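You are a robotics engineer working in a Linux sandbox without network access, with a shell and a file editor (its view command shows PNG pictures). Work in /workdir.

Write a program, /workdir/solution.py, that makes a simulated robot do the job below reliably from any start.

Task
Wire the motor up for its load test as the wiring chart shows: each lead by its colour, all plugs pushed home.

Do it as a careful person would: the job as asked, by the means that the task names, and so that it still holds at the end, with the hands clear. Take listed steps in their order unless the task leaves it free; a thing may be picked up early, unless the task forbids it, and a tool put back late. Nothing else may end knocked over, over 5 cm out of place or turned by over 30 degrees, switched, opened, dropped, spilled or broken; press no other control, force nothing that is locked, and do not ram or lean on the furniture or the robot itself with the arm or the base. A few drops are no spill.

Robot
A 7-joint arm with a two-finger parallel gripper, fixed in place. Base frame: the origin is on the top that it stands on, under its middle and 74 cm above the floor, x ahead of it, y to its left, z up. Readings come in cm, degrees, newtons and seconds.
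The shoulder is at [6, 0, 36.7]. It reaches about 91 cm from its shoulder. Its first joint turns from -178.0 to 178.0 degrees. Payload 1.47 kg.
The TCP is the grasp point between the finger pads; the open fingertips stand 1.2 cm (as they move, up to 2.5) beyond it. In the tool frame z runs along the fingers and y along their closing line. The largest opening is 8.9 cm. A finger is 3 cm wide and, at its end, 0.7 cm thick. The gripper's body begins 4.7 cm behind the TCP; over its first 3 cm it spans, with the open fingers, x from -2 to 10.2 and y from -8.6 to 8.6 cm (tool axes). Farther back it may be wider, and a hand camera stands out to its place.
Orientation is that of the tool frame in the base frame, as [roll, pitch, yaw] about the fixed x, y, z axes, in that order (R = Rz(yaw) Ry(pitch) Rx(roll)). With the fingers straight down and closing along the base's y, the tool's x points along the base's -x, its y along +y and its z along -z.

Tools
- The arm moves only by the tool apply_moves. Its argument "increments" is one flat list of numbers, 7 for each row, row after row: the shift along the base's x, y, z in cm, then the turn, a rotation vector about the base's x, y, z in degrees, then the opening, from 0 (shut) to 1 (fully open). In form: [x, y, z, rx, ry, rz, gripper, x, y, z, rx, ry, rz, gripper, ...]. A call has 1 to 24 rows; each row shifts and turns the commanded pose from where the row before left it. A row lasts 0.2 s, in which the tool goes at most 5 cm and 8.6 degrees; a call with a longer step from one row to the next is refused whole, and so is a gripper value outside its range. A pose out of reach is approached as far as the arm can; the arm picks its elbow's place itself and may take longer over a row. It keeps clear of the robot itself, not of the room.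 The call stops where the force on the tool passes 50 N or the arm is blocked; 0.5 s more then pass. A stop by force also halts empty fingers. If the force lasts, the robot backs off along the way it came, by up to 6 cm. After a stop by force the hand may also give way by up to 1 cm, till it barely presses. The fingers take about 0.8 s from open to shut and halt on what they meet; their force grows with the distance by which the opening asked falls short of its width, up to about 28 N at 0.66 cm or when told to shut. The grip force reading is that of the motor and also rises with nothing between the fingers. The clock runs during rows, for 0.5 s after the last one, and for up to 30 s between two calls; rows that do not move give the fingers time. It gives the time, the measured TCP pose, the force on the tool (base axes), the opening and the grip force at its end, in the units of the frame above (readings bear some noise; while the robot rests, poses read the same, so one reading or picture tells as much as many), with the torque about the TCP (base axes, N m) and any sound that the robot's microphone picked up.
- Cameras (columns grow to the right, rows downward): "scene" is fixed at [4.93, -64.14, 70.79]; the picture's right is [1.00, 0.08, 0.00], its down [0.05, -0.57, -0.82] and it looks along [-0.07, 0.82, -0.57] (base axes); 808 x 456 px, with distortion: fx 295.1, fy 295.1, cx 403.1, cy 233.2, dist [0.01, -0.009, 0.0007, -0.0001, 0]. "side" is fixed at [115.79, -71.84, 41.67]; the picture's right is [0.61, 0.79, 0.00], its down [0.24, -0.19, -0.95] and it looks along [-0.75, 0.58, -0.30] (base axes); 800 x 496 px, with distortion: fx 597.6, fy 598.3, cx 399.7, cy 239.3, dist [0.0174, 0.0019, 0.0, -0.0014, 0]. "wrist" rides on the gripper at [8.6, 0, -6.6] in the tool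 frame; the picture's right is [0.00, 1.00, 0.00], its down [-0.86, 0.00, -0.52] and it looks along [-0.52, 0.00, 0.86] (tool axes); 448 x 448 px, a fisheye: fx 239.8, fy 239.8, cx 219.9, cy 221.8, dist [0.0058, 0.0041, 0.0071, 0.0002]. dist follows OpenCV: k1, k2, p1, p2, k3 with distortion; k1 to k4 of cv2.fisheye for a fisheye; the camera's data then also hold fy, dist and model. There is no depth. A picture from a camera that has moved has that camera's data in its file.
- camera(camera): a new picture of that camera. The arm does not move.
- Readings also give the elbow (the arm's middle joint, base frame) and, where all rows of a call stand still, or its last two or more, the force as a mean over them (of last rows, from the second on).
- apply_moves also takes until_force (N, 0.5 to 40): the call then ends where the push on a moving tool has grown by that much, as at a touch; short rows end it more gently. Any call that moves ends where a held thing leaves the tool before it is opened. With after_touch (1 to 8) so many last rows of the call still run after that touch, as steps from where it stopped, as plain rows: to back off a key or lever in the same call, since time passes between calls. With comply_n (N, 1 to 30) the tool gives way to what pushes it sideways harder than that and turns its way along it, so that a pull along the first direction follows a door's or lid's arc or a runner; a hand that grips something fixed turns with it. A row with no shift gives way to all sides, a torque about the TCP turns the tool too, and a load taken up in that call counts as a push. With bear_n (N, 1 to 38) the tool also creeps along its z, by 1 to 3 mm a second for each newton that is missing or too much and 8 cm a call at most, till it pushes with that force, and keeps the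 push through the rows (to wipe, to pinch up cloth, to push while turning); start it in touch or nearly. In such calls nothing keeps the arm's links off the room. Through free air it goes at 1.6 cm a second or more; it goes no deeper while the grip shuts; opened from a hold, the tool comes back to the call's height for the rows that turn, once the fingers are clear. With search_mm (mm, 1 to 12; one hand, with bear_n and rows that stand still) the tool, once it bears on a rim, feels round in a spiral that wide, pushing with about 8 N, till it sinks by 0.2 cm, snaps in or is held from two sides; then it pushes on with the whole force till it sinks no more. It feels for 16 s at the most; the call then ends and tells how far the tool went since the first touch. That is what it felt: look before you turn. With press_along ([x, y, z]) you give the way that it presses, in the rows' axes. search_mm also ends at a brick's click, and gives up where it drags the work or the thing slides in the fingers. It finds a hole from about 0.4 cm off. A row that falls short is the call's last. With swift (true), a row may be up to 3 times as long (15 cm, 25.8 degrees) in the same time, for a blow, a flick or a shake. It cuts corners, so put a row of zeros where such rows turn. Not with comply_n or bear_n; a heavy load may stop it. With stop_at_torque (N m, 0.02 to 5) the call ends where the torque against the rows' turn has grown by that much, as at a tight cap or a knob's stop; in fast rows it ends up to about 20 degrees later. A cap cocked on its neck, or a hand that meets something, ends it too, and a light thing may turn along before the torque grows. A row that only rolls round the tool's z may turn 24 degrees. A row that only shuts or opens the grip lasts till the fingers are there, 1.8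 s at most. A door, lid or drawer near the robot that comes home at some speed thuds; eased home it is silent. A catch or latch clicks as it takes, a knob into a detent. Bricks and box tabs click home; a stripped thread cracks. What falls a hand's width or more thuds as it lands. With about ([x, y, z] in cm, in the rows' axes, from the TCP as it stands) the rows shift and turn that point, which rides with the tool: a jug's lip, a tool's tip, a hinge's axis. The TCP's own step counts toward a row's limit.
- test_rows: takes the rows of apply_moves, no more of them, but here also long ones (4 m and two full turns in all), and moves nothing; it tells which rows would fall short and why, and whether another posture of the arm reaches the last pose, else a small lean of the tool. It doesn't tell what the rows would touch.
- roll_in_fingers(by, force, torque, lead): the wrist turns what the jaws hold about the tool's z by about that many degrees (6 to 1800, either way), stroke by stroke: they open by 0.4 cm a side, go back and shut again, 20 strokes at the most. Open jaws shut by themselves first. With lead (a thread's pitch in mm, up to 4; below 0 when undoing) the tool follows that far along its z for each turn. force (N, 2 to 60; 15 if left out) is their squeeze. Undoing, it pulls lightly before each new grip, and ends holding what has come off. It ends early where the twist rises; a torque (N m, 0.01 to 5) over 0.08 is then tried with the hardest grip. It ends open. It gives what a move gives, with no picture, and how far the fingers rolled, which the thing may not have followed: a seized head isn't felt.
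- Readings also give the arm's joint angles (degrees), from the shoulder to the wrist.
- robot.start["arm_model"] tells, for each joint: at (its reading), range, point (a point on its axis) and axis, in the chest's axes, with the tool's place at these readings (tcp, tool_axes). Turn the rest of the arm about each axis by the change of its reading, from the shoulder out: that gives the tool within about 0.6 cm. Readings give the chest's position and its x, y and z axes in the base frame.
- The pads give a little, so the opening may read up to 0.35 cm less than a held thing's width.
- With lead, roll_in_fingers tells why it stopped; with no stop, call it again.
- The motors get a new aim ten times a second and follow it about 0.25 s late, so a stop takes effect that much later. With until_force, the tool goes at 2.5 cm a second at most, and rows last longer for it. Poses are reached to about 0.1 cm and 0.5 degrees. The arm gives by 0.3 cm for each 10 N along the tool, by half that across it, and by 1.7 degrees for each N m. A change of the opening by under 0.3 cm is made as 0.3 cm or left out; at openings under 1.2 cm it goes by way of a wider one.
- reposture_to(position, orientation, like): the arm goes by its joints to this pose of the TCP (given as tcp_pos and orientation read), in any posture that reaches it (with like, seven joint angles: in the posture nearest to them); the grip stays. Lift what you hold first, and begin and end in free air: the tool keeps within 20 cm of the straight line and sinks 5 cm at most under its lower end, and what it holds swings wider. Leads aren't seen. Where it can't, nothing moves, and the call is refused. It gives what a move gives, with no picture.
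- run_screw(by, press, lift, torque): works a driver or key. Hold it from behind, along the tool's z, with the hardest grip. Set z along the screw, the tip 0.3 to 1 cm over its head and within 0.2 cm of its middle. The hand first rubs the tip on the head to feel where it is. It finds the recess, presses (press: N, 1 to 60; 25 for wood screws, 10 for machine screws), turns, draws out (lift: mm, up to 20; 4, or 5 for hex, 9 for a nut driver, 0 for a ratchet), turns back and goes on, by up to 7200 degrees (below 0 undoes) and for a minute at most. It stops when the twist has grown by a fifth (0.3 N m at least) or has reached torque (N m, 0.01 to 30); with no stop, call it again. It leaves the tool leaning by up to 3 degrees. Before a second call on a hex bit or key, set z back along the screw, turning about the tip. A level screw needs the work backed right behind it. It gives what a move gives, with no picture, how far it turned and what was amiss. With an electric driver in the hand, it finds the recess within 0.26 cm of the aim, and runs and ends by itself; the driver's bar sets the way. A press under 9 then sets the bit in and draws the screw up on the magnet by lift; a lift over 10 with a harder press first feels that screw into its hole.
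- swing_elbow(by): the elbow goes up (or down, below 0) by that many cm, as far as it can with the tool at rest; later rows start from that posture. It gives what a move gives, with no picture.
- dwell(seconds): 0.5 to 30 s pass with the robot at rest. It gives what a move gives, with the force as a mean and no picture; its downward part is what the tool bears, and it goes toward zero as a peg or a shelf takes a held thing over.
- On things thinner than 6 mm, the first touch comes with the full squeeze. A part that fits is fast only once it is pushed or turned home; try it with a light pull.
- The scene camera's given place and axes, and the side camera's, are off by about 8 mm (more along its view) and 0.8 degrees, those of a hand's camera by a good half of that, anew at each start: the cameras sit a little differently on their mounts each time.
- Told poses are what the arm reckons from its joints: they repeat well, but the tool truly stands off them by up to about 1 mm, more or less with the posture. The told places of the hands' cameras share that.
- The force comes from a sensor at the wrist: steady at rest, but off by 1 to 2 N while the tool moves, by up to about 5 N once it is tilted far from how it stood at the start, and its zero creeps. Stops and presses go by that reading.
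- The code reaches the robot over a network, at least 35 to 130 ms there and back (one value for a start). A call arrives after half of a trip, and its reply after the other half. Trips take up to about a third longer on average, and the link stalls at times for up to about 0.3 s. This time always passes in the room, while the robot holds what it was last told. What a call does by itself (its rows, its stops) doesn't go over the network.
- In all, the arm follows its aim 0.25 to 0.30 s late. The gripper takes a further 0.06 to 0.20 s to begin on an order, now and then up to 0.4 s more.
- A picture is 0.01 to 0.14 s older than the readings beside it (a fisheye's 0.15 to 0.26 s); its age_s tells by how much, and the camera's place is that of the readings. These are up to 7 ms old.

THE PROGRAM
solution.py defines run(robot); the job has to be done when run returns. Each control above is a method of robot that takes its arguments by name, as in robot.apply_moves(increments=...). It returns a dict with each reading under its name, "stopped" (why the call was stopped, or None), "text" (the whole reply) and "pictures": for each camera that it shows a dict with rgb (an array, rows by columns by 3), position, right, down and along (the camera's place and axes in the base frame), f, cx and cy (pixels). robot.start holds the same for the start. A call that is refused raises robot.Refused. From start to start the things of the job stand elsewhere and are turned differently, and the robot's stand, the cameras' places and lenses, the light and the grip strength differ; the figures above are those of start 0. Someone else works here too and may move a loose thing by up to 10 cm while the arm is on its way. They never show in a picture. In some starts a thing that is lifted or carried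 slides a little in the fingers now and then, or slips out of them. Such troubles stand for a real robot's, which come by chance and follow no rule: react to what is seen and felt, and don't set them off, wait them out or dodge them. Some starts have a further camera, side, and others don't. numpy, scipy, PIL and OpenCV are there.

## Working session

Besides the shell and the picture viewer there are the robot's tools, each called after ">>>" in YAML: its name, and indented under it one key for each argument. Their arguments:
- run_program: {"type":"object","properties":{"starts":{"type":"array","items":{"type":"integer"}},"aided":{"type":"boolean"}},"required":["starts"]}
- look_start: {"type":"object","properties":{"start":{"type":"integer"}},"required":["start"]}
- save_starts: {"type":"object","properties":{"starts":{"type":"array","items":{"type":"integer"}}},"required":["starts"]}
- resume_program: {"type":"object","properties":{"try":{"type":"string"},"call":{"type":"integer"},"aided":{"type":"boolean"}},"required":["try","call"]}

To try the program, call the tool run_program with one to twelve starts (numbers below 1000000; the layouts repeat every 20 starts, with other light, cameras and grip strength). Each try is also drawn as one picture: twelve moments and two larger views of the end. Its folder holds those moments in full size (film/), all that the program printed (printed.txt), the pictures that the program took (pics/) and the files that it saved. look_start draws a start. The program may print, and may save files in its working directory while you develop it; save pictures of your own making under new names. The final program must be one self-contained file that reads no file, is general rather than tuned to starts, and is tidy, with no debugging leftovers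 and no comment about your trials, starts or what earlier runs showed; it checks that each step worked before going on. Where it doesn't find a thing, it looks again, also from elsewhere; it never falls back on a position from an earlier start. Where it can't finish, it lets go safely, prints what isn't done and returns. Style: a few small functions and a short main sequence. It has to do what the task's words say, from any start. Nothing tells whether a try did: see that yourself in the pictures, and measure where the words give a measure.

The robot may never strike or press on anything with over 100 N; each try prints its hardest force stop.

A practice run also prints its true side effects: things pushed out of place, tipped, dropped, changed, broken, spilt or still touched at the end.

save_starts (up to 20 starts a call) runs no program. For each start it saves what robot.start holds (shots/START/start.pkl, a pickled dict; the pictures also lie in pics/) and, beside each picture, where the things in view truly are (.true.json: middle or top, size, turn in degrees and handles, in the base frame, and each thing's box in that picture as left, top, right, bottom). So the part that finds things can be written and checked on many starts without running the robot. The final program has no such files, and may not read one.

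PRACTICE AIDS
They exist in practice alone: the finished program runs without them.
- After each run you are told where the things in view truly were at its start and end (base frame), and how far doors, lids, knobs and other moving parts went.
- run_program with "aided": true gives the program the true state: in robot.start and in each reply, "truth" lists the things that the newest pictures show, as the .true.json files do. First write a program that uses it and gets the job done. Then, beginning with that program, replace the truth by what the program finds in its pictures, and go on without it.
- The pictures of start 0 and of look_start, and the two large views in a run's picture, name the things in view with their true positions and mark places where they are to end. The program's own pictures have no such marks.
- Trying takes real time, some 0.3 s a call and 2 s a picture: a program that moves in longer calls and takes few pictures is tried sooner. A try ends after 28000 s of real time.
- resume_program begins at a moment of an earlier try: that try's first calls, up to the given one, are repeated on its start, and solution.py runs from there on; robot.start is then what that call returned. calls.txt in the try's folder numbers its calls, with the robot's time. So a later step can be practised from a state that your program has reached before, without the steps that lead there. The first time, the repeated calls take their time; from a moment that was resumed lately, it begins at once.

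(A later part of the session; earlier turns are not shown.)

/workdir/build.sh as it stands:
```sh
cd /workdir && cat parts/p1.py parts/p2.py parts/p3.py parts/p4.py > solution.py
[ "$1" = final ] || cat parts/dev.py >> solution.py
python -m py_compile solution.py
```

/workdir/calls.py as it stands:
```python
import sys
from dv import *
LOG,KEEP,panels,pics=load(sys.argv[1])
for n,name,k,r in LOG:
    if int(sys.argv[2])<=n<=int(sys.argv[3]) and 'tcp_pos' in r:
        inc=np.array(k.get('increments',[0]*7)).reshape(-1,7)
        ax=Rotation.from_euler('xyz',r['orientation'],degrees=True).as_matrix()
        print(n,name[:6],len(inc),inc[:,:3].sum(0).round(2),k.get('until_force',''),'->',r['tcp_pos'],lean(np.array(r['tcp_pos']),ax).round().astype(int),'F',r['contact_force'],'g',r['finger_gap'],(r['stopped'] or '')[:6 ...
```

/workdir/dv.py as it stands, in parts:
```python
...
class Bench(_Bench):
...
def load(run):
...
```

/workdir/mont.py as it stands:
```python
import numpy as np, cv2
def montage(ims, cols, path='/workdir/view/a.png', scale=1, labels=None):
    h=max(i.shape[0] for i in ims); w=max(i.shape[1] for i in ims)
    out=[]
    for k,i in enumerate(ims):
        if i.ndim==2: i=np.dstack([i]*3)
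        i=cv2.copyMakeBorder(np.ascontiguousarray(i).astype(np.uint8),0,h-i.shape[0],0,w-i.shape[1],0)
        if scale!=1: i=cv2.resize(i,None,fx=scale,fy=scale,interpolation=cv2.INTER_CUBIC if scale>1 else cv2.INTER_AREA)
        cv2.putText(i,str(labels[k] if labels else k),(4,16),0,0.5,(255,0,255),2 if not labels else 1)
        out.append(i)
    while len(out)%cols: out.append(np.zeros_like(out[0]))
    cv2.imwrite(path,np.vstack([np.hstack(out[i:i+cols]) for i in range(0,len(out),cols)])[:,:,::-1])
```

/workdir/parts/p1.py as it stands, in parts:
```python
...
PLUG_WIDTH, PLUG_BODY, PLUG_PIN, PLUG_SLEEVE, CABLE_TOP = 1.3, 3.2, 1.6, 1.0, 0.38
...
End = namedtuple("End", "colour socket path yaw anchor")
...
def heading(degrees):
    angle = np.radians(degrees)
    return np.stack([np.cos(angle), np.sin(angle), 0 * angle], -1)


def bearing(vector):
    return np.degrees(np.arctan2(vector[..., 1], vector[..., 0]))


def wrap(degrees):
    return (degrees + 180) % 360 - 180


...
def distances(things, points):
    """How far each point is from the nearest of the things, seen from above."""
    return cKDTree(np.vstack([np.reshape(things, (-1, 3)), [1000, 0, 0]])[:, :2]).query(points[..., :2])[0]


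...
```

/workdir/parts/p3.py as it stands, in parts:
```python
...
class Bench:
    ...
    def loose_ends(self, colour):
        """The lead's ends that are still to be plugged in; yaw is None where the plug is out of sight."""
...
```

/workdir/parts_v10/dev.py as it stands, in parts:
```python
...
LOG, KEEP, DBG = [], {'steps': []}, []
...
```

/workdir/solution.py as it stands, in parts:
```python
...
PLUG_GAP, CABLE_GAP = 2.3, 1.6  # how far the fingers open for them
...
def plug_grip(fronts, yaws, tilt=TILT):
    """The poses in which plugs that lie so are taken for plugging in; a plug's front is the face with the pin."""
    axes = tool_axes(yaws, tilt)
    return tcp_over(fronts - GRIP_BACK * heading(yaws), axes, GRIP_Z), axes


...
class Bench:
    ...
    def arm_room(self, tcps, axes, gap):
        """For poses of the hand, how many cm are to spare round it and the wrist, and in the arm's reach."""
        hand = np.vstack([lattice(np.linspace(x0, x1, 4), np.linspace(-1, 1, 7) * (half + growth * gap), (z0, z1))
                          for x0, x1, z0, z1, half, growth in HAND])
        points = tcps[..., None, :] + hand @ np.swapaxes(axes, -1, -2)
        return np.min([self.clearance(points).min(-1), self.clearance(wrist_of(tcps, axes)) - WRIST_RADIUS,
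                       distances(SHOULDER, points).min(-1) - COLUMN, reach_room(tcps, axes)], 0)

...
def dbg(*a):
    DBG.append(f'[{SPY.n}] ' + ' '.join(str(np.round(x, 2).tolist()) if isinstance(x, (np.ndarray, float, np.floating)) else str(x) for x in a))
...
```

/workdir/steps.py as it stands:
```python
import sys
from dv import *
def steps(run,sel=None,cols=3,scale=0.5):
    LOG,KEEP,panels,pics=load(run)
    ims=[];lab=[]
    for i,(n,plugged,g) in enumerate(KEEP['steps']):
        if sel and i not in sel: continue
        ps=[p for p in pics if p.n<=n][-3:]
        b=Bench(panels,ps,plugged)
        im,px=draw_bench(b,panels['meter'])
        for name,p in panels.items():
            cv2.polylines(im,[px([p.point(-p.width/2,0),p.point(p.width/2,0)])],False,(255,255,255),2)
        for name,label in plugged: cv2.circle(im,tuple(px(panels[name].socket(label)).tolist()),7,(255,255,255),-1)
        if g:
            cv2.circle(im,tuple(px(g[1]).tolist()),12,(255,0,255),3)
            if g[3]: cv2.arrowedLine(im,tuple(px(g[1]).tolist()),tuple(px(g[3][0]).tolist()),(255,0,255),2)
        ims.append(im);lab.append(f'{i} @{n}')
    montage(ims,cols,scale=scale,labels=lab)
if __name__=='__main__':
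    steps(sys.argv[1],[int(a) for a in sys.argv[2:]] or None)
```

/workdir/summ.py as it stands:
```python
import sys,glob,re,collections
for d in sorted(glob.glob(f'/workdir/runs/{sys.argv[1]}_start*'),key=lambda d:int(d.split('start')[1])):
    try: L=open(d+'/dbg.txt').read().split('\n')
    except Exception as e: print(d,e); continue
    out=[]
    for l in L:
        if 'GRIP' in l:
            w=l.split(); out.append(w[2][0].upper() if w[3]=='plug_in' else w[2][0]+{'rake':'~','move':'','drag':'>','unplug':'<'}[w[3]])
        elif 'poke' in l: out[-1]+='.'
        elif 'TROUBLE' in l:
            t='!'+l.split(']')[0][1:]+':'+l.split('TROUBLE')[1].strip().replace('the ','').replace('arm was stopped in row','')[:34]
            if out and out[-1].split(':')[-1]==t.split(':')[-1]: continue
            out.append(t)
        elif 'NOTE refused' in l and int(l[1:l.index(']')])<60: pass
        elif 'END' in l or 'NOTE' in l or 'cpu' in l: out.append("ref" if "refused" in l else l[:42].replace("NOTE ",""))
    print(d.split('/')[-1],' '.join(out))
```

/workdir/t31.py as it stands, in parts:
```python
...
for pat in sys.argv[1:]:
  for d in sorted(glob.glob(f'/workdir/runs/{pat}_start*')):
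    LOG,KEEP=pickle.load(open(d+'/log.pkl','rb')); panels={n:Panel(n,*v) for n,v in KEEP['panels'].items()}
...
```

>>> run_program:
  starts: [262,260,266,271,263,282]
  aided: false

```text
start 262: the program ran to its end; ended at 2100 s after 933 calls; force stops 0; side effects: none; picture: runs/034_start262/film.png
truly, at the start (base frame, cm): red test lead middle [28.2, -10.9, 0.3]; red test plug middle [20.5, 1.8, 0.7], turned 118.0 degrees; red test plug middle [36.3, -23.4, 0.7], turned 88.0 degrees; yellow test lead middle [41.8, -39.9, 0.5]; yellow test plug middle [30.3, -30.5, 0.7], turned -36.0 degrees; yellow test plug middle [52.8, -50.0, 0.7], turned -160.0 degrees; blue test lead middle [42.3, -31.7, 0.3]; blue test plug middle [22.3, -10.2, 0.7], turned 140.0 degrees; blue test plug middle [62.3, -53.2, 0.7], turned 118.0 degrees; green test lead middle [38.5, -37.1, 0.3]; green test plug middle [17.1, -10.8, 0.7], turned 163.0 degrees; green test plug middle [60.0, -63.3, 0.7], turned 156.0 degrees
truly, at the end (base frame, cm): red test lead middle [33.0, -27.3, 4.1]; red test plug middle [33.9, -16.7, 4.2], turned 161.0 degrees; red test plug middle [41.7, -24.4, 4.2], turned -59.0 degrees; yellow test lead middle [45.1, -39.5, 3.4]; yellow test plug middle [46.3, -29.0, 4.2], turned -22.0 degrees; yellow test plug middle [54.0, -36.7, 4.2], turned 138.0 degrees; blue test lead middle [37.7, -34.1, 1.8]; blue test plug middle [30.6, -13.3, 4.2], turned 6.0 degrees; blue test plug middle [57.4, -40.1, 4.2], turned -158.0 degrees; green test lead middle [36.1, -35.1, 1.3]; green test plug middle [27.2, -9.9, 4.2], turned 133.0 degrees; green test plug middle [60.8, -43.5, 4.2], turned -136.0 degrees

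start 260: the program ran to its end; ended at 1812 s after 842 calls; force stops 0; side effects: none; picture: runs/034_start260/film.png
truly, at the start (base frame, cm): red test lead middle [33.2, -12.0, 0.3]; red test plug middle [18.9, -7.8, 0.7], turned 175.0 degrees; red test plug middle [47.5, -16.2, 0.7], turned 125.0 degrees; yellow test lead middle [70.2, -17.7, 0.6]; yellow test plug middle [58.9, -25.6, 0.7], turned 51.0 degrees; yellow test plug middle [84.6, -14.8, 0.7], turned 157.0 degrees; blue test lead middle [55.0, -15.1, 0.3]; blue test plug middle [26.2, -9.1, 0.7], turned 139.0 degrees; blue test plug middle [83.6, -20.8, 0.7], turned -159.0 degrees; green test lead middle [42.8, -20.8, 0.3]; green test plug middle [9.4, -26.7, 0.7], turned -155.0 degrees; green test plug middle [76.2, -14.8, 0.7], turned 14.0 degrees
truly, at the end (base frame, cm): red test lead middle [42.5, -15.9, 3.3]; red test plug middle [35.8, -7.8, 4.2], turned -124.0 degrees; red test plug middle [46.8, -7.8, 4.2], turned 133.0 degrees; yellow test lead middle [60.6, -15.6, 3.2]; yellow test plug middle [53.2, -7.8, 4.2], turned 105.0 degrees; yellow test plug middle [64.2, -7.8, 4.2], turned -100.0 degrees; blue test lead middle [52.5, -19.0, 1.9]; blue test plug middle [31.0, -7.8, 4.2], turned 13.0 degrees; blue test plug middle [69.0, -7.8, 4.2], turned -124.0 degrees; green test lead middle [48.3, -19.4, 1.4]; green test plug middle [26.2, -7.8, 4.2], turned 28.0 degrees; green test plug middle [73.8, -7.8, 4.2], turned 16.0 degrees

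start 266: the program ran to its end; ended at 2158 s after 966 calls; force stops 0; side effects: none; picture: runs/034_start266/film.png
truly, at the start (base frame, cm): red test lead middle [31.9, -4.4, 0.3]; red test plug middle [17.4, -1.1, 0.7], turned -178.0 degrees; red test plug middle [46.4, -7.6, 0.7], turned 127.0 degrees; yellow test lead middle [69.1, -11.8, 0.4]; yellow test plug middle [54.5, -12.7, 0.7], turned 11.0 degrees; yellow test plug middle [83.9, -12.0, 0.7], turned 136.0 degrees; blue test lead middle [57.4, -14.8, 0.3]; blue test plug middle [28.9, -8.6, 0.7], turned -144.0 degrees; blue test plug middle [86.4, -18.9, 0.7], turned 161.0 degrees; green test lead middle [40.6, -13.4, 0.3]; green test plug middle [6.7, -15.6, 0.7], turned -161.0 degrees; green test plug middle [74.3, -10.9, 0.7], turned 3.0 degrees
truly, at the end (base frame, cm): red test lead middle [40.4, -11.1, 3.4]; red test plug middle [35.8, -2.8, 4.2], turned 175.0 degrees; red test plug middle [46.8, -2.8, 4.2], turned -144.0 degrees; yellow test lead middle [56.7, -9.9, 3.5]; yellow test plug middle [53.2, -2.8, 4.2], turned -180.0 degrees; yellow test plug middle [64.2, -2.8, 4.2], turned -86.0 degrees; blue test lead middle [52.4, -14.5, 1.9]; blue test plug middle [31.0, -2.8, 4.2], turned 135.0 degrees; blue test plug middle [69.0, -2.8, 4.2], turned -105.0 degrees; green test lead middle [49.0, -14.3, 1.9]; green test plug middle [26.2, -2.8, 4.2], turned -134.0 degrees; green test plug middle [73.8, -2.8, 4.2], turned 49.0 degrees

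start 271: the program ran to its end; ended at 2401 s after 1059 calls; force stops 0; side effects: none; picture: runs/034_start271/film.png
truly, at the start (base frame, cm): red test lead middle [32.4, -19.0, 0.4]; red test plug middle [17.6, -20.8, 0.7], turned 162.0 degrees; red test plug middle [47.3, -17.2, 0.7], turned 8.0 degrees; yellow test lead middle [72.8, -10.1, 0.3]; yellow test plug middle [57.9, -11.8, 0.7], turned -141.0 degrees; yellow test plug middle [87.2, -7.1, 0.7], turned -156.0 degrees; blue test lead middle [57.9, -15.8, 0.3]; blue test plug middle [29.2, -10.8, 0.7], turned -126.0 degrees; blue test plug middle [86.6, -21.8, 0.7], turned 41.0 degrees; green test lead middle [41.3, -17.6, 0.4]; green test plug middle [7.6, -19.8, 0.7], turned -152.0 degrees; green test plug middle [74.8, -15.9, 0.7], turned 5.0 degrees
truly, at the end (base frame, cm): red test lead middle [40.2, -16.1, 3.3]; red test plug middle [35.8, -7.8, 4.2], turned 50.0 degrees; red test plug middle [46.8, -7.8, 4.2], turned -31.0 degrees; yellow test lead middle [57.5, -16.0, 4.1]; yellow test plug middle [53.2, -7.8, 4.2], turned -108.0 degrees; yellow test plug middle [64.2, -7.8, 4.2], turned 36.0 degrees; blue test lead middle [53.3, -17.0, 1.5]; blue test plug middle [31.0, -7.8, 4.2], turned 20.0 degrees; blue test plug middle [69.0, -7.8, 4.2], turned -144.0 degrees; green test lead middle [50.0, -20.7, 1.4]; green test plug middle [26.2, -7.8, 4.2], turned 78.0 degrees; green test plug middle [73.8, -7.8, 4.2], turned -105.0 degrees

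start 263: the program ran to its end; ended at 1925 s after 876 calls; force stops 0; side effects: none; picture: runs/034_start263/film.png
truly, at the start (base frame, cm): red test lead middle [26.5, -11.1, 0.3]; red test plug middle [20.9, 2.7, 0.7], turned 127.0 degrees; red test plug middle [32.1, -24.9, 0.7], turned 71.0 degrees; yellow test lead middle [48.8, -38.7, 0.3]; yellow test plug middle [39.4, -27.2, 0.7], turned 165.0 degrees; yellow test plug middle [58.3, -50.3, 0.7], turned 117.0 degrees; blue test lead middle [33.3, -34.3, 0.3]; blue test plug middle [17.1, -10.0, 0.7], turned 78.0 degrees; blue test plug middle [49.7, -57.0, 0.7], turned -136.0 degrees; green test lead middle [36.4, -39.9, 0.3]; green test plug middle [12.2, -16.0, 0.7], turned 141.0 degrees; green test plug middle [60.5, -63.7, 0.7], turned 179.0 degrees
truly, at the end (base frame, cm): red test lead middle [31.9, -26.3, 3.3]; red test plug middle [33.9, -16.7, 4.2], turned 30.0 degrees; red test plug middle [41.7, -24.5, 4.2], turned -126.0 degrees; yellow test lead middle [45.6, -39.6, 3.4]; yellow test plug middle [46.2, -29.0, 4.2], turned -45.0 degrees; yellow test plug middle [54.0, -36.8, 4.2], turned 142.0 degrees; blue test lead middle [35.8, -35.6, 1.6]; blue test plug middle [30.5, -13.3, 4.2], turned 124.0 degrees; blue test plug middle [57.4, -40.2, 4.2], turned -180.0 degrees; green test lead middle [34.6, -34.3, 1.5]; green test plug middle [27.2, -9.9, 4.2], turned 132.0 degrees; green test plug middle [60.8, -43.6, 4.2], turned -174.0 degrees

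start 282: the program ran to its end; ended at 2129 s after 923 calls; force stops 0; side effects: none; picture: runs/034_start282/film.png
truly, at the start (base frame, cm): red test lead middle [28.2, -10.9, 0.3]; red test plug middle [20.5, 1.8, 0.7], turned 118.0 degrees; red test plug middle [36.3, -23.4, 0.7], turned 88.0 degrees; yellow test lead middle [41.8, -39.9, 0.5]; yellow test plug middle [30.3, -30.5, 0.7], turned -36.0 degrees; yellow test plug middle [52.8, -50.0, 0.7], turned -160.0 degrees; blue test lead middle [42.3, -31.7, 0.3]; blue test plug middle [22.3, -10.2, 0.7], turned 140.0 degrees; blue test plug middle [62.3, -53.2, 0.7], turned 118.0 degrees; green test lead middle [38.5, -37.1, 0.3]; green test plug middle [17.1, -10.8, 0.7], turned 163.0 degrees; green test plug middle [60.0, -63.3, 0.7], turned 156.0 degrees
truly, at the end (base frame, cm): red test lead middle [31.4, -25.8, 3.2]; red test plug middle [33.9, -16.7, 4.2], turned -32.0 degrees; red test plug middle [41.7, -24.4, 4.2], turned -94.0 degrees; yellow test lead middle [44.0, -38.4, 3.1]; yellow test plug middle [46.3, -29.0, 4.2], turned -157.0 degrees; yellow test plug middle [54.0, -36.7, 4.2], turned -45.0 degrees; blue test lead middle [35.7, -34.5, 2.0]; blue test plug middle [30.6, -13.3, 4.2], turned 106.0 degrees; blue test plug middle [57.4, -40.1, 4.2], turned 151.0 degrees; green test lead middle [36.6, -35.0, 1.4]; green test plug middle [27.2, -9.9, 4.2], turned 94.0 degrees; green test plug middle [60.8, -43.5, 4.2], turned -171.0 degrees
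```

```bash
cd /workdir; python summ.py 034; grep -h "fit insert" runs/034_start*/dbg.txt | awk -F'[][,]' '{ if ($8+0 < -6 || $8+0 > 6) print }'
```

```text
034_start260 ref b~ r> R. y> y> r> !254:fingers did not get all way down r R !314:red plug did not go in R.... y> y> y> y> Y. Y. B. b B. G. g G. [839] END 8 short 0.07 cpu 86
034_start262 ref r~ r~ !129:fingers did not get all way down b> r~ b> b> r !250:fingers did not get all way down r r> r> r> !351:fingers did not get all way down r> R. r !444:fingers did not get all way down R. Y. Y. b> b~ b> B. b B.... G. g G. [930] END 8 short 0.14 cpu 135
034_start263 ref r~ y~ b> r~ g> g> r~ r~ r> y> y> R.. r> R. y Y. Y. B. b B. G. g G.... [873] END 8 short 0.19 cpu 102
034_start266 ref r~ r~ r~ r> r> b> g> r Y !306:fingers did not get all way down R !326:fingers did not get all way down r R. R. y Y. y> y y> !589:lead is caught [595] hooked g> Y. g> B. B.... G. g g G. [963] END 8 short 0.09 cpu 140
034_start271 ref y~ b~ b> y~ g> !203:fingers did not get all way down b> y~ y> b> y> y> b> r !400:fingers did not get all way down r !420:fingers did not get all way down r> !441:fingers did not get all way down r !461:fingers did not get all way down R !481:fingers did not get all way down r> !502:fingers did not get all way down r !522:fingers did not get all way down R.. g> !592: 5: arm was blocked (arm near robo g> y> R. Y. y Y. B. b B. G.... G. [1056] END 8 short 0.14 cpu 208
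034_start282 ref r~ r~ !129:fingers did not get all way down r~ r> b> b> r> g> !277:fingers did not get all way down g> g> r R. r R. y> y Y. y y Y. b B. b B. G. G. [920] END 8 short 0.11 cpu 133
```

View /workdir/runs/034_start271/film.png

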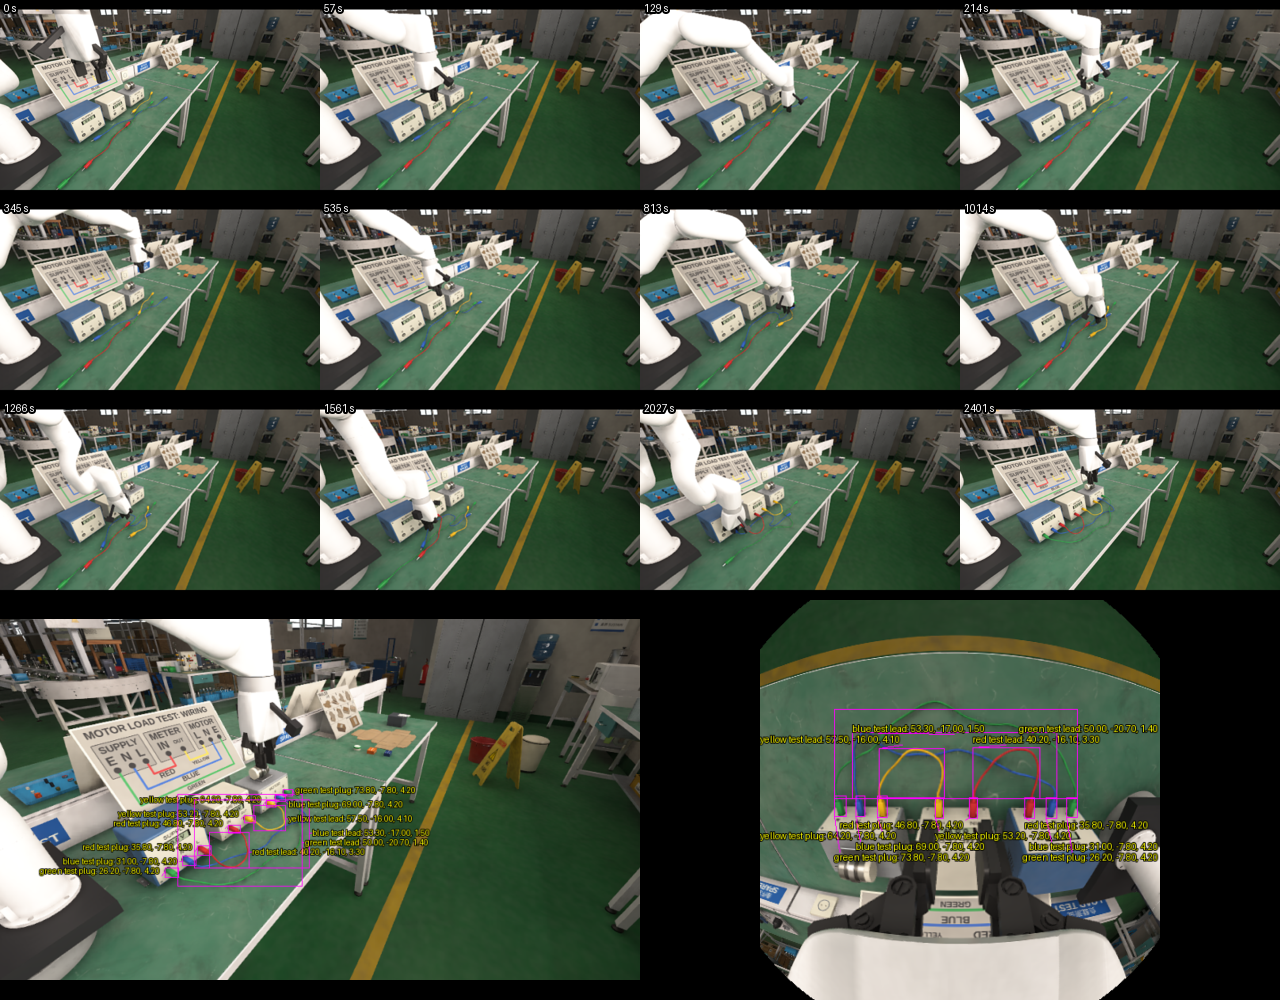

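```bash
cd /workdir && grep -v in_sockets runs/034_start271/dbg.txt | awk -F'[][]' '$2>=385 && $2<=625' | cut -c1-330; python calls.py 034_start271 396 402 | cut -c1-200;  python calls.py 034_start271 586 596 | cut -c1-260; python steps.py 034_start271 11 12 14 16 18 19 20 21 22
```

```text
[392] GRIP red move ('meter', 'IN') cost 3.27 [46.29, -17.38, 2.9] [9.75, -0.0, 0.0] n 0
[398]   fit aim red [0.23, 0.01, 0.0, 0.6, -0.0] 0.01
[400] TROUBLE the fingers did not get all the way down
[412] GRIP red move ('meter', 'IN') cost 8.27 [46.32, -17.38, 2.9] [9.39, -0.0, 0.0] n 0
[418]   fit aim red [0.19, 0.06, 0.0, 0.78, -0.0] 0.01
[420] TROUBLE the fingers did not get all the way down
[432] GRIP red drag ('meter', 'IN') cost 9.42 [29.49, -20.34, 2.5] [19.39, -0.0, 0.0] n 0
[441] TROUBLE the fingers did not get all the way down
[453] GRIP red move ('meter', 'IN') cost 13.27 [46.3, -17.38, 2.9] [9.95, -0.0, 0.0] n 0
[459]   fit aim red [0.19, 0.04, 0.0, 0.47, -0.0] 0.01
[461] TROUBLE the fingers did not get all the way down
[473] GRIP red plug_in ('meter', 'IN') cost 13.7 [45.35, -17.56, 2.93] [10.52, 17.0, 0.0] n 0
[479]   fit aim red [0.19, 0.02, 0.0, -0.56, -0.0] 0.01
[481] TROUBLE the fingers did not get all the way down
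[493] GRIP red drag ('meter', 'IN') cost 14.41 [29.64, -20.31, 2.5] [20.3, -0.0, 0.0] n 0
[502] TROUBLE the fingers did not get all the way down
[514] GRIP red move ('meter', 'IN') cost 18.27 [46.3, -17.38, 2.9] [10.12, -0.0, 0.0] n 0
[520]   fit aim red [0.2, 0.03, 0.0, 0.1, -0.0] 0.01
[522] TROUBLE the fingers did not get all the way down
[534] GRIP red plug_in ('meter', 'IN') cost 18.57 [45.32, -17.57, 2.93] [10.27, 17.0, 0.0] n 0
[540]   fit aim red [0.24, 0.03, 0.0, -0.16, -0.0] 0.01
[543]   gap 1.33
[549]   fit held_pin red [0.0, 0.08, -0.28, 0.0, 1.61] 0.01
[556]   poke False F 8.99 d 0.09
[573]   poke True F 18.12 d 1.65
[587] GRIP green drag ('supply', 'E') cost 10.72 [18.11, -19.0, 2.5] [169.14, -0.0, 0.0] n 1
[592] TROUBLE the arm was stopped in row 5: the arm was blocked (arm near the robot's body); the commanded pose is now the measured one
[604] GRIP green drag ('supply', 'E') cost 13.13 [34.87, -16.62, 2.5] [190.66, -0.0, 0.0] n 1
[614]   gap 0.36
396 apply_ 5 [ -0.     0.04 -18.09] 8 -> [46.33, -17.33, 8.86] [10  0  0] F [-0.8, 0.1, -0.4] g 2.24 
397 dwell 1 [0 0 0]  -> [46.31, -17.33, 8.88] [10  0  0] F [-0.6, 0.4, -0.2] g 2.24 
399 apply_ 2 [ 0.2  -0.02 -4.53] 5 -> [46.53, -17.35, 4.33] [10  0  0] F [-0.3, 0.2, -0.6] g 2.24 
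400 apply_ 8 [-0.02  0.   -1.48] 3 -> [46.49, -17.38, 3.22] [10  0  0] F [-0.5, 0.7, 1.1] g 2.24 stopped in row 8: the force on the tool changed by as much a
401 apply_ 6 [ 0.    0.   23.73] 5 -> [46.47, -17.36, 26.87] [10  0  0] F [-0.4, 0.5, -0.9] g 2.24 
402 repost 1 [0 0 0]  -> [49.03, -11.64, 26.93] [ 90 -10   0] F [-0.4, -0.1, -0.3] g 2.24 
586 dwell 1 [0 0 0]  -> [69.99, -11.65, 20.03] [ 90 -10   0] F [-0.8, -0.1, -0.2] g 2.31 
588 apply_ 3 [0. 0. 0.]  -> [69.99, -11.65, 20.03] [ 90 -10   0] F [-0.6, 0.1, -0.3] g 1.61 
589 apply_ 2 [0.   0.   6.92] 10 -> [69.97, -11.65, 26.99] [ 90 -10   0] F [-0.5, 0.0, -0.2] g 1.61 
590 repost 1 [0 0 0]  -> [25.29, -30.34, 27.03] [169   0   0] F [-0.1, -0.1, -0.2] g 1.61 
591 apply_ 4 [-7.18 11.34 -0.04]  -> [18.19, -18.98, 26.99] [169   0   0] F [-0.4, 0.1, -0.2] g 1.61 
592 apply_ 5 [ -0.08  -0.02 -18.54] 8 -> [18.01, -19.04, 9.24] [169   0   0] F [0.0, 0.1, 0.0] g 1.61 stopped in row 5: the arm was blocked (arm near the robot's 
593 apply_ 5 [ 0.    0.   17.71] 5 -> [17.95, -19.02, 26.97] [169   0   0] F [-0.5, 0.1, -0.2] g 1.61 
594 repost 1 [0 0 0]  -> [37.99, -16.53, 27.03] [ 90 -10   0] F [-0.5, 0.2, -0.2] g 1.61 
595 apply_ 3 [-9.5   4.93 -0.06]  -> [28.52, -11.59, 26.9] [ 90 -10   0] F [-0.3, 0.2, -0.1] g 1.61 
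596 apply_ 2 [-0.03 -0.01 -6.95] 8 -> [28.41, -11.61, 20.02] [ 90 -10   0] F [-0.7, 0.3, -0.2] g 1.61 
```

View /workdir/view/a.png

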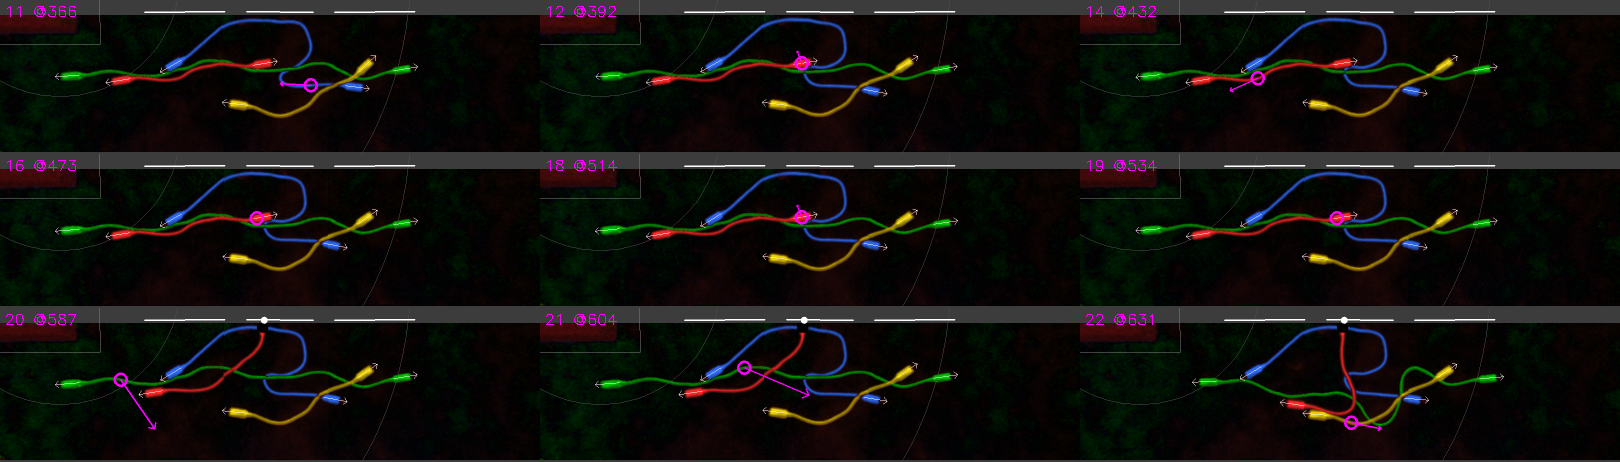

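```bash
cd /workdir && sh build.sh && cat >> solution.py <<'EOF'

_seen = set()
_plug_in_take = take
def take(arm, bench, grip):
    if grip.use is plug_in and grip.end.socket not in _seen:
        _seen.add(grip.end.socket)
        tcp, axes = plug_grip(grip.end.path[0], grip.end.yaw, 33)
        if bench.arm_room(tcp, axes, PLUG_GAP) > 0:
            dbg('NOTE askew')
            grip = grip._replace(tcp=tcp, axes=axes)
    _plug_in_take(arm, bench, grip)
EOF
python -m py_compile solution.py
```

```text
(no output)
```

>>> run_program:
  starts: [267,272]
  aided: false

```text
start 267: the program ran to its end; ended at 2146 s after 995 calls; force stops 0; side effects: none; picture: runs/035_start267/film.png
truly, at the start (base frame, cm): red test lead middle [41.3, -4.3, 0.3]; red test plug middle [27.0, -8.7, 0.7], turned -148.0 degrees; red test plug middle [55.5, 0.1, 0.7], turned 156.0 degrees; yellow test lead middle [61.0, -4.9, 0.3]; yellow test plug middle [46.2, -6.9, 0.7], turned -136.0 degrees; yellow test plug middle [75.7, -2.9, 0.7], turned 175.0 degrees; blue test lead middle [55.1, -13.0, 0.3]; blue test plug middle [25.7, -12.7, 0.7], turned -175.0 degrees; blue test plug middle [84.5, -13.3, 0.7], turned 161.0 degrees; green test lead middle [40.3, -18.3, 0.3]; green test plug middle [6.7, -14.2, 0.7], turned -153.0 degrees; green test plug middle [74.0, -22.3, 0.7], turned -163.0 degrees
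truly, at the end (base frame, cm): red test lead middle [40.5, -5.9, 2.9]; red test plug middle [35.8, 2.2, 4.2], turned 12.0 degrees; red test plug middle [46.8, 2.2, 4.2], turned -29.0 degrees; yellow test lead middle [59.9, -5.9, 3.2]; yellow test plug middle [53.2, 2.2, 4.2], turned 66.0 degrees; yellow test plug middle [64.2, 2.2, 4.2], turned -166.0 degrees; blue test lead middle [52.4, -9.1, 1.4]; blue test plug middle [31.0, 2.2, 4.2], turned 167.0 degrees; blue test plug middle [69.0, 2.2, 4.2], turned -166.0 degrees; green test lead middle [49.1, -10.1, 1.5]; green test plug middle [26.2, 2.2, 4.2], turned 172.0 degrees; green test plug middle [73.8, 2.2, 4.2], turned -139.0 degrees

start 272: the program ran to its end; ended at 2018 s after 910 calls; force stops 0; side effects: none; picture: runs/035_start272/film.png
truly, at the start (base frame, cm): red test lead middle [41.1, -4.3, 0.3]; red test plug middle [27.4, -10.4, 0.7], turned -141.0 degrees; red test plug middle [54.7, 1.7, 0.7], turned 163.0 degrees; yellow test lead middle [73.3, -5.4, 0.3]; yellow test plug middle [59.2, -10.4, 0.7], turned -124.0 degrees; yellow test plug middle [87.3, -0.4, 0.7], turned -173.0 degrees; blue test lead middle [37.7, -13.3, 0.3]; blue test plug middle [8.4, -15.2, 0.7], turned -171.0 degrees; blue test plug middle [67.1, -11.5, 0.7], turned 165.0 degrees; green test lead middle [40.9, -20.9, 0.3]; green test plug middle [7.0, -20.6, 0.7], turned -147.0 degrees; green test plug middle [74.8, -21.2, 0.7], turned -157.0 degrees
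truly, at the end (base frame, cm): red test lead middle [40.3, -6.0, 3.1]; red test plug middle [35.8, 2.2, 4.2], turned 162.0 degrees; red test plug middle [46.8, 2.2, 4.2], turned -23.0 degrees; yellow test lead middle [59.7, -6.0, 3.2]; yellow test plug middle [53.2, 2.2, 4.2], turned 25.0 degrees; yellow test plug middle [64.2, 2.2, 4.2], turned 34.0 degrees; blue test lead middle [50.6, -8.0, 1.5]; blue test plug middle [31.0, 2.2, 4.2], turned 125.0 degrees; blue test plug middle [69.0, 2.2, 4.2], turned -116.0 degrees; green test lead middle [49.7, -10.7, 1.4]; green test plug middle [26.2, 2.2, 4.2], turned 179.0 degrees; green test plug middle [73.8, 2.2, 4.2], turned -85.0 degrees
```

```bash
cd /workdir && sh build.sh; python summ.py 035; grep -h "fit held_pin" runs/035_start*/dbg.txt | cut -c1-80
```

```text
035_start267 ref r~ y> g> R [173] askew !194:red plug did not go in R.. r R [290] askew !310:red plug did not go in R. y> Y [395] askew !415:yellow plug did not go in Y [427] askew !447:yellow plug did not go in Y. y Y. B [579] askew !600:blue plug did not go in b b B [665] askew !685:blue plug did not go in b B. B. G [815] askew !836:green plug did not go in G [848] askew !868:green plug did not go in G.... G. [992] END 8 short 0.11 cpu 90
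035_start272 ref r~ y> b> g> R [200] askew !221:red plug did not go in R. R [277] askew !297:red plug did not go in r R. Y [381] askew !401:yellow plug did not go in Y [413] askew !433:yellow plug did not go in Y. b> Y. B [566] askew !587:blue plug did not go in B [599] askew !619:blue plug did not go in B. b B. G [750] askew !770:green plug did not go in G [782] askew !803:green plug did not go in G. G. [907] END 8 short 0.1 cpu 79
[189]   fit held_pin red [0.0, 0.02, -0.92, -0.0, -11.83] 0.02
[222]   fit held_pin red [-0.0, -0.02, -0.01, 0.0, 2.06] 0.01
[305]   fit held_pin red [-0.0, 0.02, -0.96, -0.0, -13.11] 0.02
[338]   fit held_pin red [-0.0, 0.0, 0.02, -0.0, 2.43] 0.01
[410]   fit held_pin yellow [0.0, 0.06, -1.03, -0.0, -15.55] 0.04
[442]   fit held_pin yellow [0.0, 0.04, -1.12, 0.0, -17.16] 0.05
[474]   fit held_pin yellow [0.0, 0.03, -0.0, -0.0, -0.01] 0.01
[548]   fit held_pin yellow [0.0, -0.01, -0.05, 0.0, -1.14] 0.02
[595]   fit held_pin blue [-0.0, 0.03, -1.34, 0.0, -17.37] 0.03
[680]   fit held_pin blue [-0.0, 0.03, -1.14, 0.0, -17.03] 0.03
[738]   fit held_pin blue [0.0, 0.05, -0.03, -0.0, -0.3] 0.01
[787]   fit held_pin blue [-0.0, 0.04, -0.28, 0.0, -2.02] 0.01
[831]   fit held_pin green [0.0, 0.02, -1.35, 0.0, -18.81] 0.06
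[863]   fit held_pin green [-0.0, 0.02, -1.27, -0.0, -17.92] 0.03
[896]   fit held_pin green [0.0, 0.03, -0.22, 0.0, -3.24] 0.02
[959]   fit held_pin green [0.0, 0.02, -0.1, 0.0, -1.96] 0.02
[216]   fit held_pin red [-0.0, -0.05, -0.92, 0.0, -12.98] 0.01
[249]   fit held_pin red [-0.0, -0.05, 0.14, 0.0, 1.61] 0.01
[292]   fit held_pin red [0.0, -0.04, -0.9, -0.0, -12.93] 0.02
[350]   fit held_pin red [-0.0, -0.03, 0.04, 0.0, 2.2] 0.01
[396]   fit held_pin yellow [0.0, -0.06, -0.97, -0.0, -14.6] 0.03
[428]   fit held_pin yellow [0.0, -0.03, -0.94, -0.0, -13.86] 0.02
[460]   fit held_pin yellow [0.0, -0.02, 0.01, -0.0, -3.22] 0.01
[533]   fit held_pin yellow [0.0, -0.04, -0.03, -0.0, 1.58] 0.01
[582]   fit held_pin blue [0.0, -0.05, -1.0, -0.0, -14.86] 0.04
[614]   fit held_pin blue [0.0, -0.03, -0.74, -0.0, -10.78] 0.01
[646]   fit held_pin blue [-0.0, -0.03, 0.12, -0.0, 5.85] 0.01
[722]   fit held_pin blue [0.0, -0.04, -0.15, -0.0, 0.24] 0.01
[765]   fit held_pin green [0.0, -0.04, -1.02, -0.0, -15.31] 0.03
[798]   fit held_pin green [0.0, -0.02, -0.94, -0.0, -12.2] 0.02
[831]   fit held_pin green [0.0, -0.03, -0.18, -0.0, 0.33] 0.01
[873]   fit held_pin green [0.0, -0.05, -0.07, -0.0, 0.71] 0.01
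```

```bash
cd /workdir && cat t27.py; cat fl.py; python t27.py 033_start242 0 24 1
```

```text
from fl import *
import sys
panels,pics=rebuild(sys.argv[1])
S=surveys(pics); print(len(S))
a,b,c=map(int,sys.argv[2:5])
ims=[];lab=[]
for g in S[a:b:c]:
    sh=next(from_above(panels,g,{},(0.5,)))[1]
    class B: shares=sh; plugs={c:[] for c in RGB}
    im,px=draw_bench(B,panels['meter'])
    # where the hand came down next
    nxt=[p for p in pics if p.n>g[-1].n][:1]
    if nxt and nxt[0].position[2]<22:
        p=nxt[0]; ty=p.told[:,0]; tz=0.86*p.told[:,2]-0.52*p.told[:,1]; tx=np.cross(ty,tz)
        tip=p.data['position']-8.6*tx+(6.6+2.5)*tz
        cv2.circle(im,tuple(px(tip).tolist()),12,(255,0,255),3)
    ims.append(cv2.resize(im[:,150:1000],None,fx=.42,fy=.42,interpolation=cv2.INTER_AREA)); lab.append(f'{g[0].n}')
montage(ims,6,labels=lab)
# rebuild a clean run's view from its saved pictures
from dv import *
import json
def pics_of(run):
    fs=sorted(glob.glob(f'/workdir/runs/{run}/pics/*wrist.png'),key=lambda f:int(f.split('/')[-1].split('_')[0]))
    out=[]
    for f in fs:
        d=json.load(open(f[:-3]+'json')); d['rgb']=cv2.imread(f)[...,::-1]
        for k in ('position','right','down','along'): d[k]=np.array(d[k])
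        p=Picture(d,np.zeros(7)); p.n=int(f.split('/')[-1].split('_')[0]); out.append(p)
    return out
def rebuild(run):
    pics=[p for p in pics_of(run) if p.n>0]
    for i in range(1,8):
        panels=pick_panels(pics[:i])
        if panels: break
    close=pics[i+4:i+13]; mount=np.zeros(7)
    for reach in (2.2,0.6): panels,mount,seen=fit_panels(panels,close,mount,reach)
    for p in pics: p.remount(mount)
    return panels,pics[i+13:]
ALL=[Grip(0,plug_in,End(c,s,0,0,0),np.zeros(3),0,0,0) for c in CHART for s in CHART[c]]
def show(panels,groups,cols=3):
    ims=[];lab=[]
    for g in groups:
        pl=plugs_in_sockets(panels,g,ALL); b=Bench(panels,g,pl,set(pl))
        sh=next(from_above(panels,g,pl,(0.5,)))[1]; b.shares=sh
        im,px=draw_bench(b,b.row); grip=choose_grip(b,[])
        if grip:
            cv2.circle(im,tuple(px(grip.tcp).tolist()),12,(255,0,255),3)
            if grip.target: cv2.arrowedLine(im,tuple(px(grip.tcp).tolist()),tuple(px(grip.target[0]).tolist()),(255,0,255),3)
        ims.append(cv2.resize(im,None,fx=.5,fy=.5,interpolation=cv2.INTER_AREA)); lab.append(f'{g[0].n} {grip and grip.use.__name__} {grip and round(float(grip.cost),1)}')
    montage(ims,cols,labels=lab)
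def surveys(pics):
    s=[p for p in pics if p.position[2]>22]
    return [s[i:i+3] for i in range(0,len(s)-2,3)]
90
```

View /workdir/view/a.png

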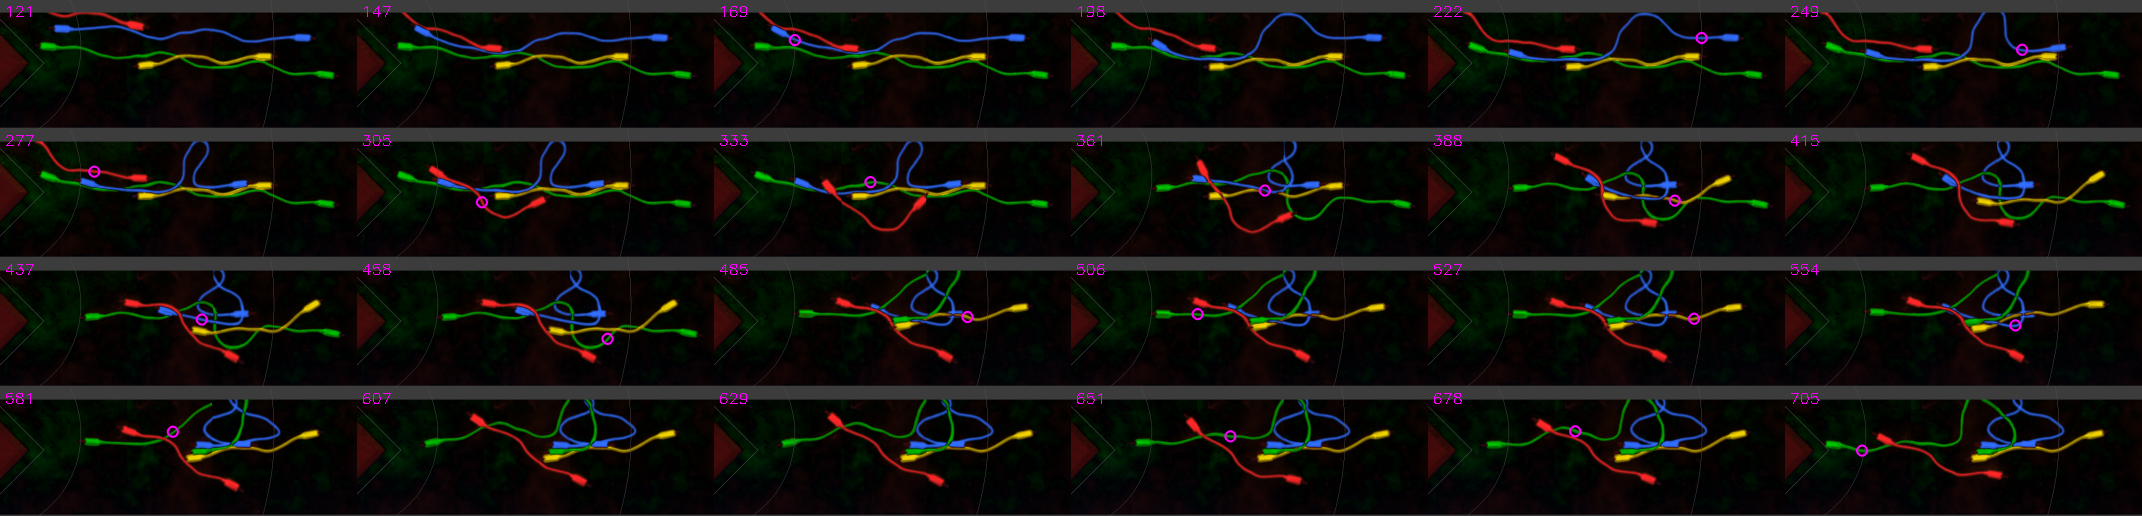

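```bash
cd /workdir && cat > t39.py <<'EOF'
# dataset of drags: end before, grip, target, plugs after
from dv import *
import sys,re
OUT=[]
for pat in sys.argv[2:]:
  for d in sorted(glob.glob(f'/workdir/runs/{pat}_start*')):
    run=d.split('/')[-1]; LOG,KEEP,panels,pics=load(run); row=panels['meter']
    L=open(d+'/dbg.txt').read().split('\n'); S=KEEP['steps']; cache={}
    def bench(i):
        if i not in cache:
            n,plugged,g=S[i]; cache[i]=Bench(panels,[p for p in pics if p.n<=n][-3:],plugged); del cache[i].shares
        return cache[i]
    for i,(n,plugged,g) in enumerate(S[:-1]):
        ls=[l for l in L if l.startswith('[') and n<=int(l[1:l.index(']')])<S[i+1][0] and 'in_sockets' not in l]
        if not g or ' drag ' not in ls[0] or any('TROUBLE' in l for l in ls): continue
        socket=eval(re.search(r"\('.*'\)",ls[0])[0])
        b=bench(i); ends=[e for e in b.loose_ends(g[0]) if e.socket==socket]
        if not ends: continue
        e=ends[0]; a=bench(i+1)
        OUT.append(dict(run=run,i=i,end=tuple(e),tcp=g[1],target=g[3],after=a.plugs[g[0]],before=b.plugs[g[0]],cable=b.cable,plugs=b.plugs,raised=b.raised,plugged=plugged,panels=KEEP['panels'],cable_after=a.cable[g[0]]))
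pickle.dump(OUT,open(sys.argv[1],'wb')); print(len(OUT))
EOF
(python t39.py dragA.pkl 029 032 &  python t39.py dragB.pkl 034 027 035; wait)
```

```text
100
144
```

```bash
cd /workdir && cat > t40.py <<'EOF'
from dv import *
D=pickle.load(open('dragA.pkl','rb'))+pickle.load(open('dragB.pkl','rb'))
def old(end,spot,tcp,target):
    point=end.path[spot]; length=np.linalg.norm(end.path[0]-point)
    way=bearing(target-tcp); ang=wrap(way-bearing(point-end.path[0])); pull=distances(tcp,target)
    yaw=way+180-2*np.degrees(np.arctan(np.tan(np.radians(ang/2))*np.exp(-pull/max(length,4))))
    return target+(length-PLUG_BODY/2)*heading(yaw),yaw
def chain(end,spot,tcp,target,link,tail,step=1.0):
    idx=np.r_[np.linspace(spot,tail,max(round((spot-tail)/link),1)+1).round().astype(int),3]
    pts=end.path[idx]*[1,1,0]; L=np.linalg.norm(np.diff(pts,axis=0),axis=1)
    n=int(distances(tcp,target)/step)+1
    for k in range(n):
        pts[0]+=(target-tcp)*[1,1,0]/n
        for j,l in enumerate(L):
            d=pts[j+1]-pts[j]; pts[j+1]=pts[j]+d*min(l/np.linalg.norm(d),1)
    return pts[-1],bearing(pts[-1]-pts[-2])
R=[]
for x in D:
    e=End(*x['end'])
    if e.yaw is None or not x['after']: continue
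    spot=distances(x['tcp'],e.path).argmin()
    others=[p for p in x['before'] if distances(p[0],e.path[0])>1]
    aft=sorted(x['after'],key=lambda p:-distances([o[0] for o in others],p[0]))
    if len(x['after'])<len(x['before']): continue
    f,y=aft[0]; true=f-PLUG_BODY/2*heading(y)
    P=[old(e,spot,x['tcp'],x['target'][0])]+[chain(e,spot,x['tcp'],x['target'][0],l,t) for l,t in ((3,9),(6,9),(10,9),(6,12),(10,12),(16,12))]
    R.append([[distances(true,p),abs(wrap(y-yy))] for p,yy in P]); x['true']=true; x['P']=P; x['spot']=spot
R=np.array(R); print(len(R))
for q in (50,75,90,97): print(q,np.percentile(R[...,0],q,axis=0).round(1),np.percentile(R[...,1],q,axis=0).round(0))
print(R.mean(0).T.round(1))
EOF
python t40.py
```

```text
216
50 [1.8 1.6 1.5 1.5 1.5 1.5 1.5] [ 9. 10. 10. 10. 10. 10.  9.]
75 [2.3 2.2 2.1 2.1 2.1 2.  2. ] [15. 17. 16. 16. 16. 16. 16.]
90 [4.1 3.5 3.3 3.  3.2 3.1 3. ] [29. 28. 27. 27. 27. 27. 26.]
97 [8.8 7.4 7.3 7.3 7.4 7.1 7.3] [57. 50. 50. 49. 49. 48. 47.]
[[ 2.6  2.3  2.2  2.2  2.2  2.2  2.2]
 [13.9 14.7 14.3 13.9 14.2 14.  13.8]]
```

```bash
cd /workdir; python t27.py 033_start242 24 90 2
```

```text
90
```

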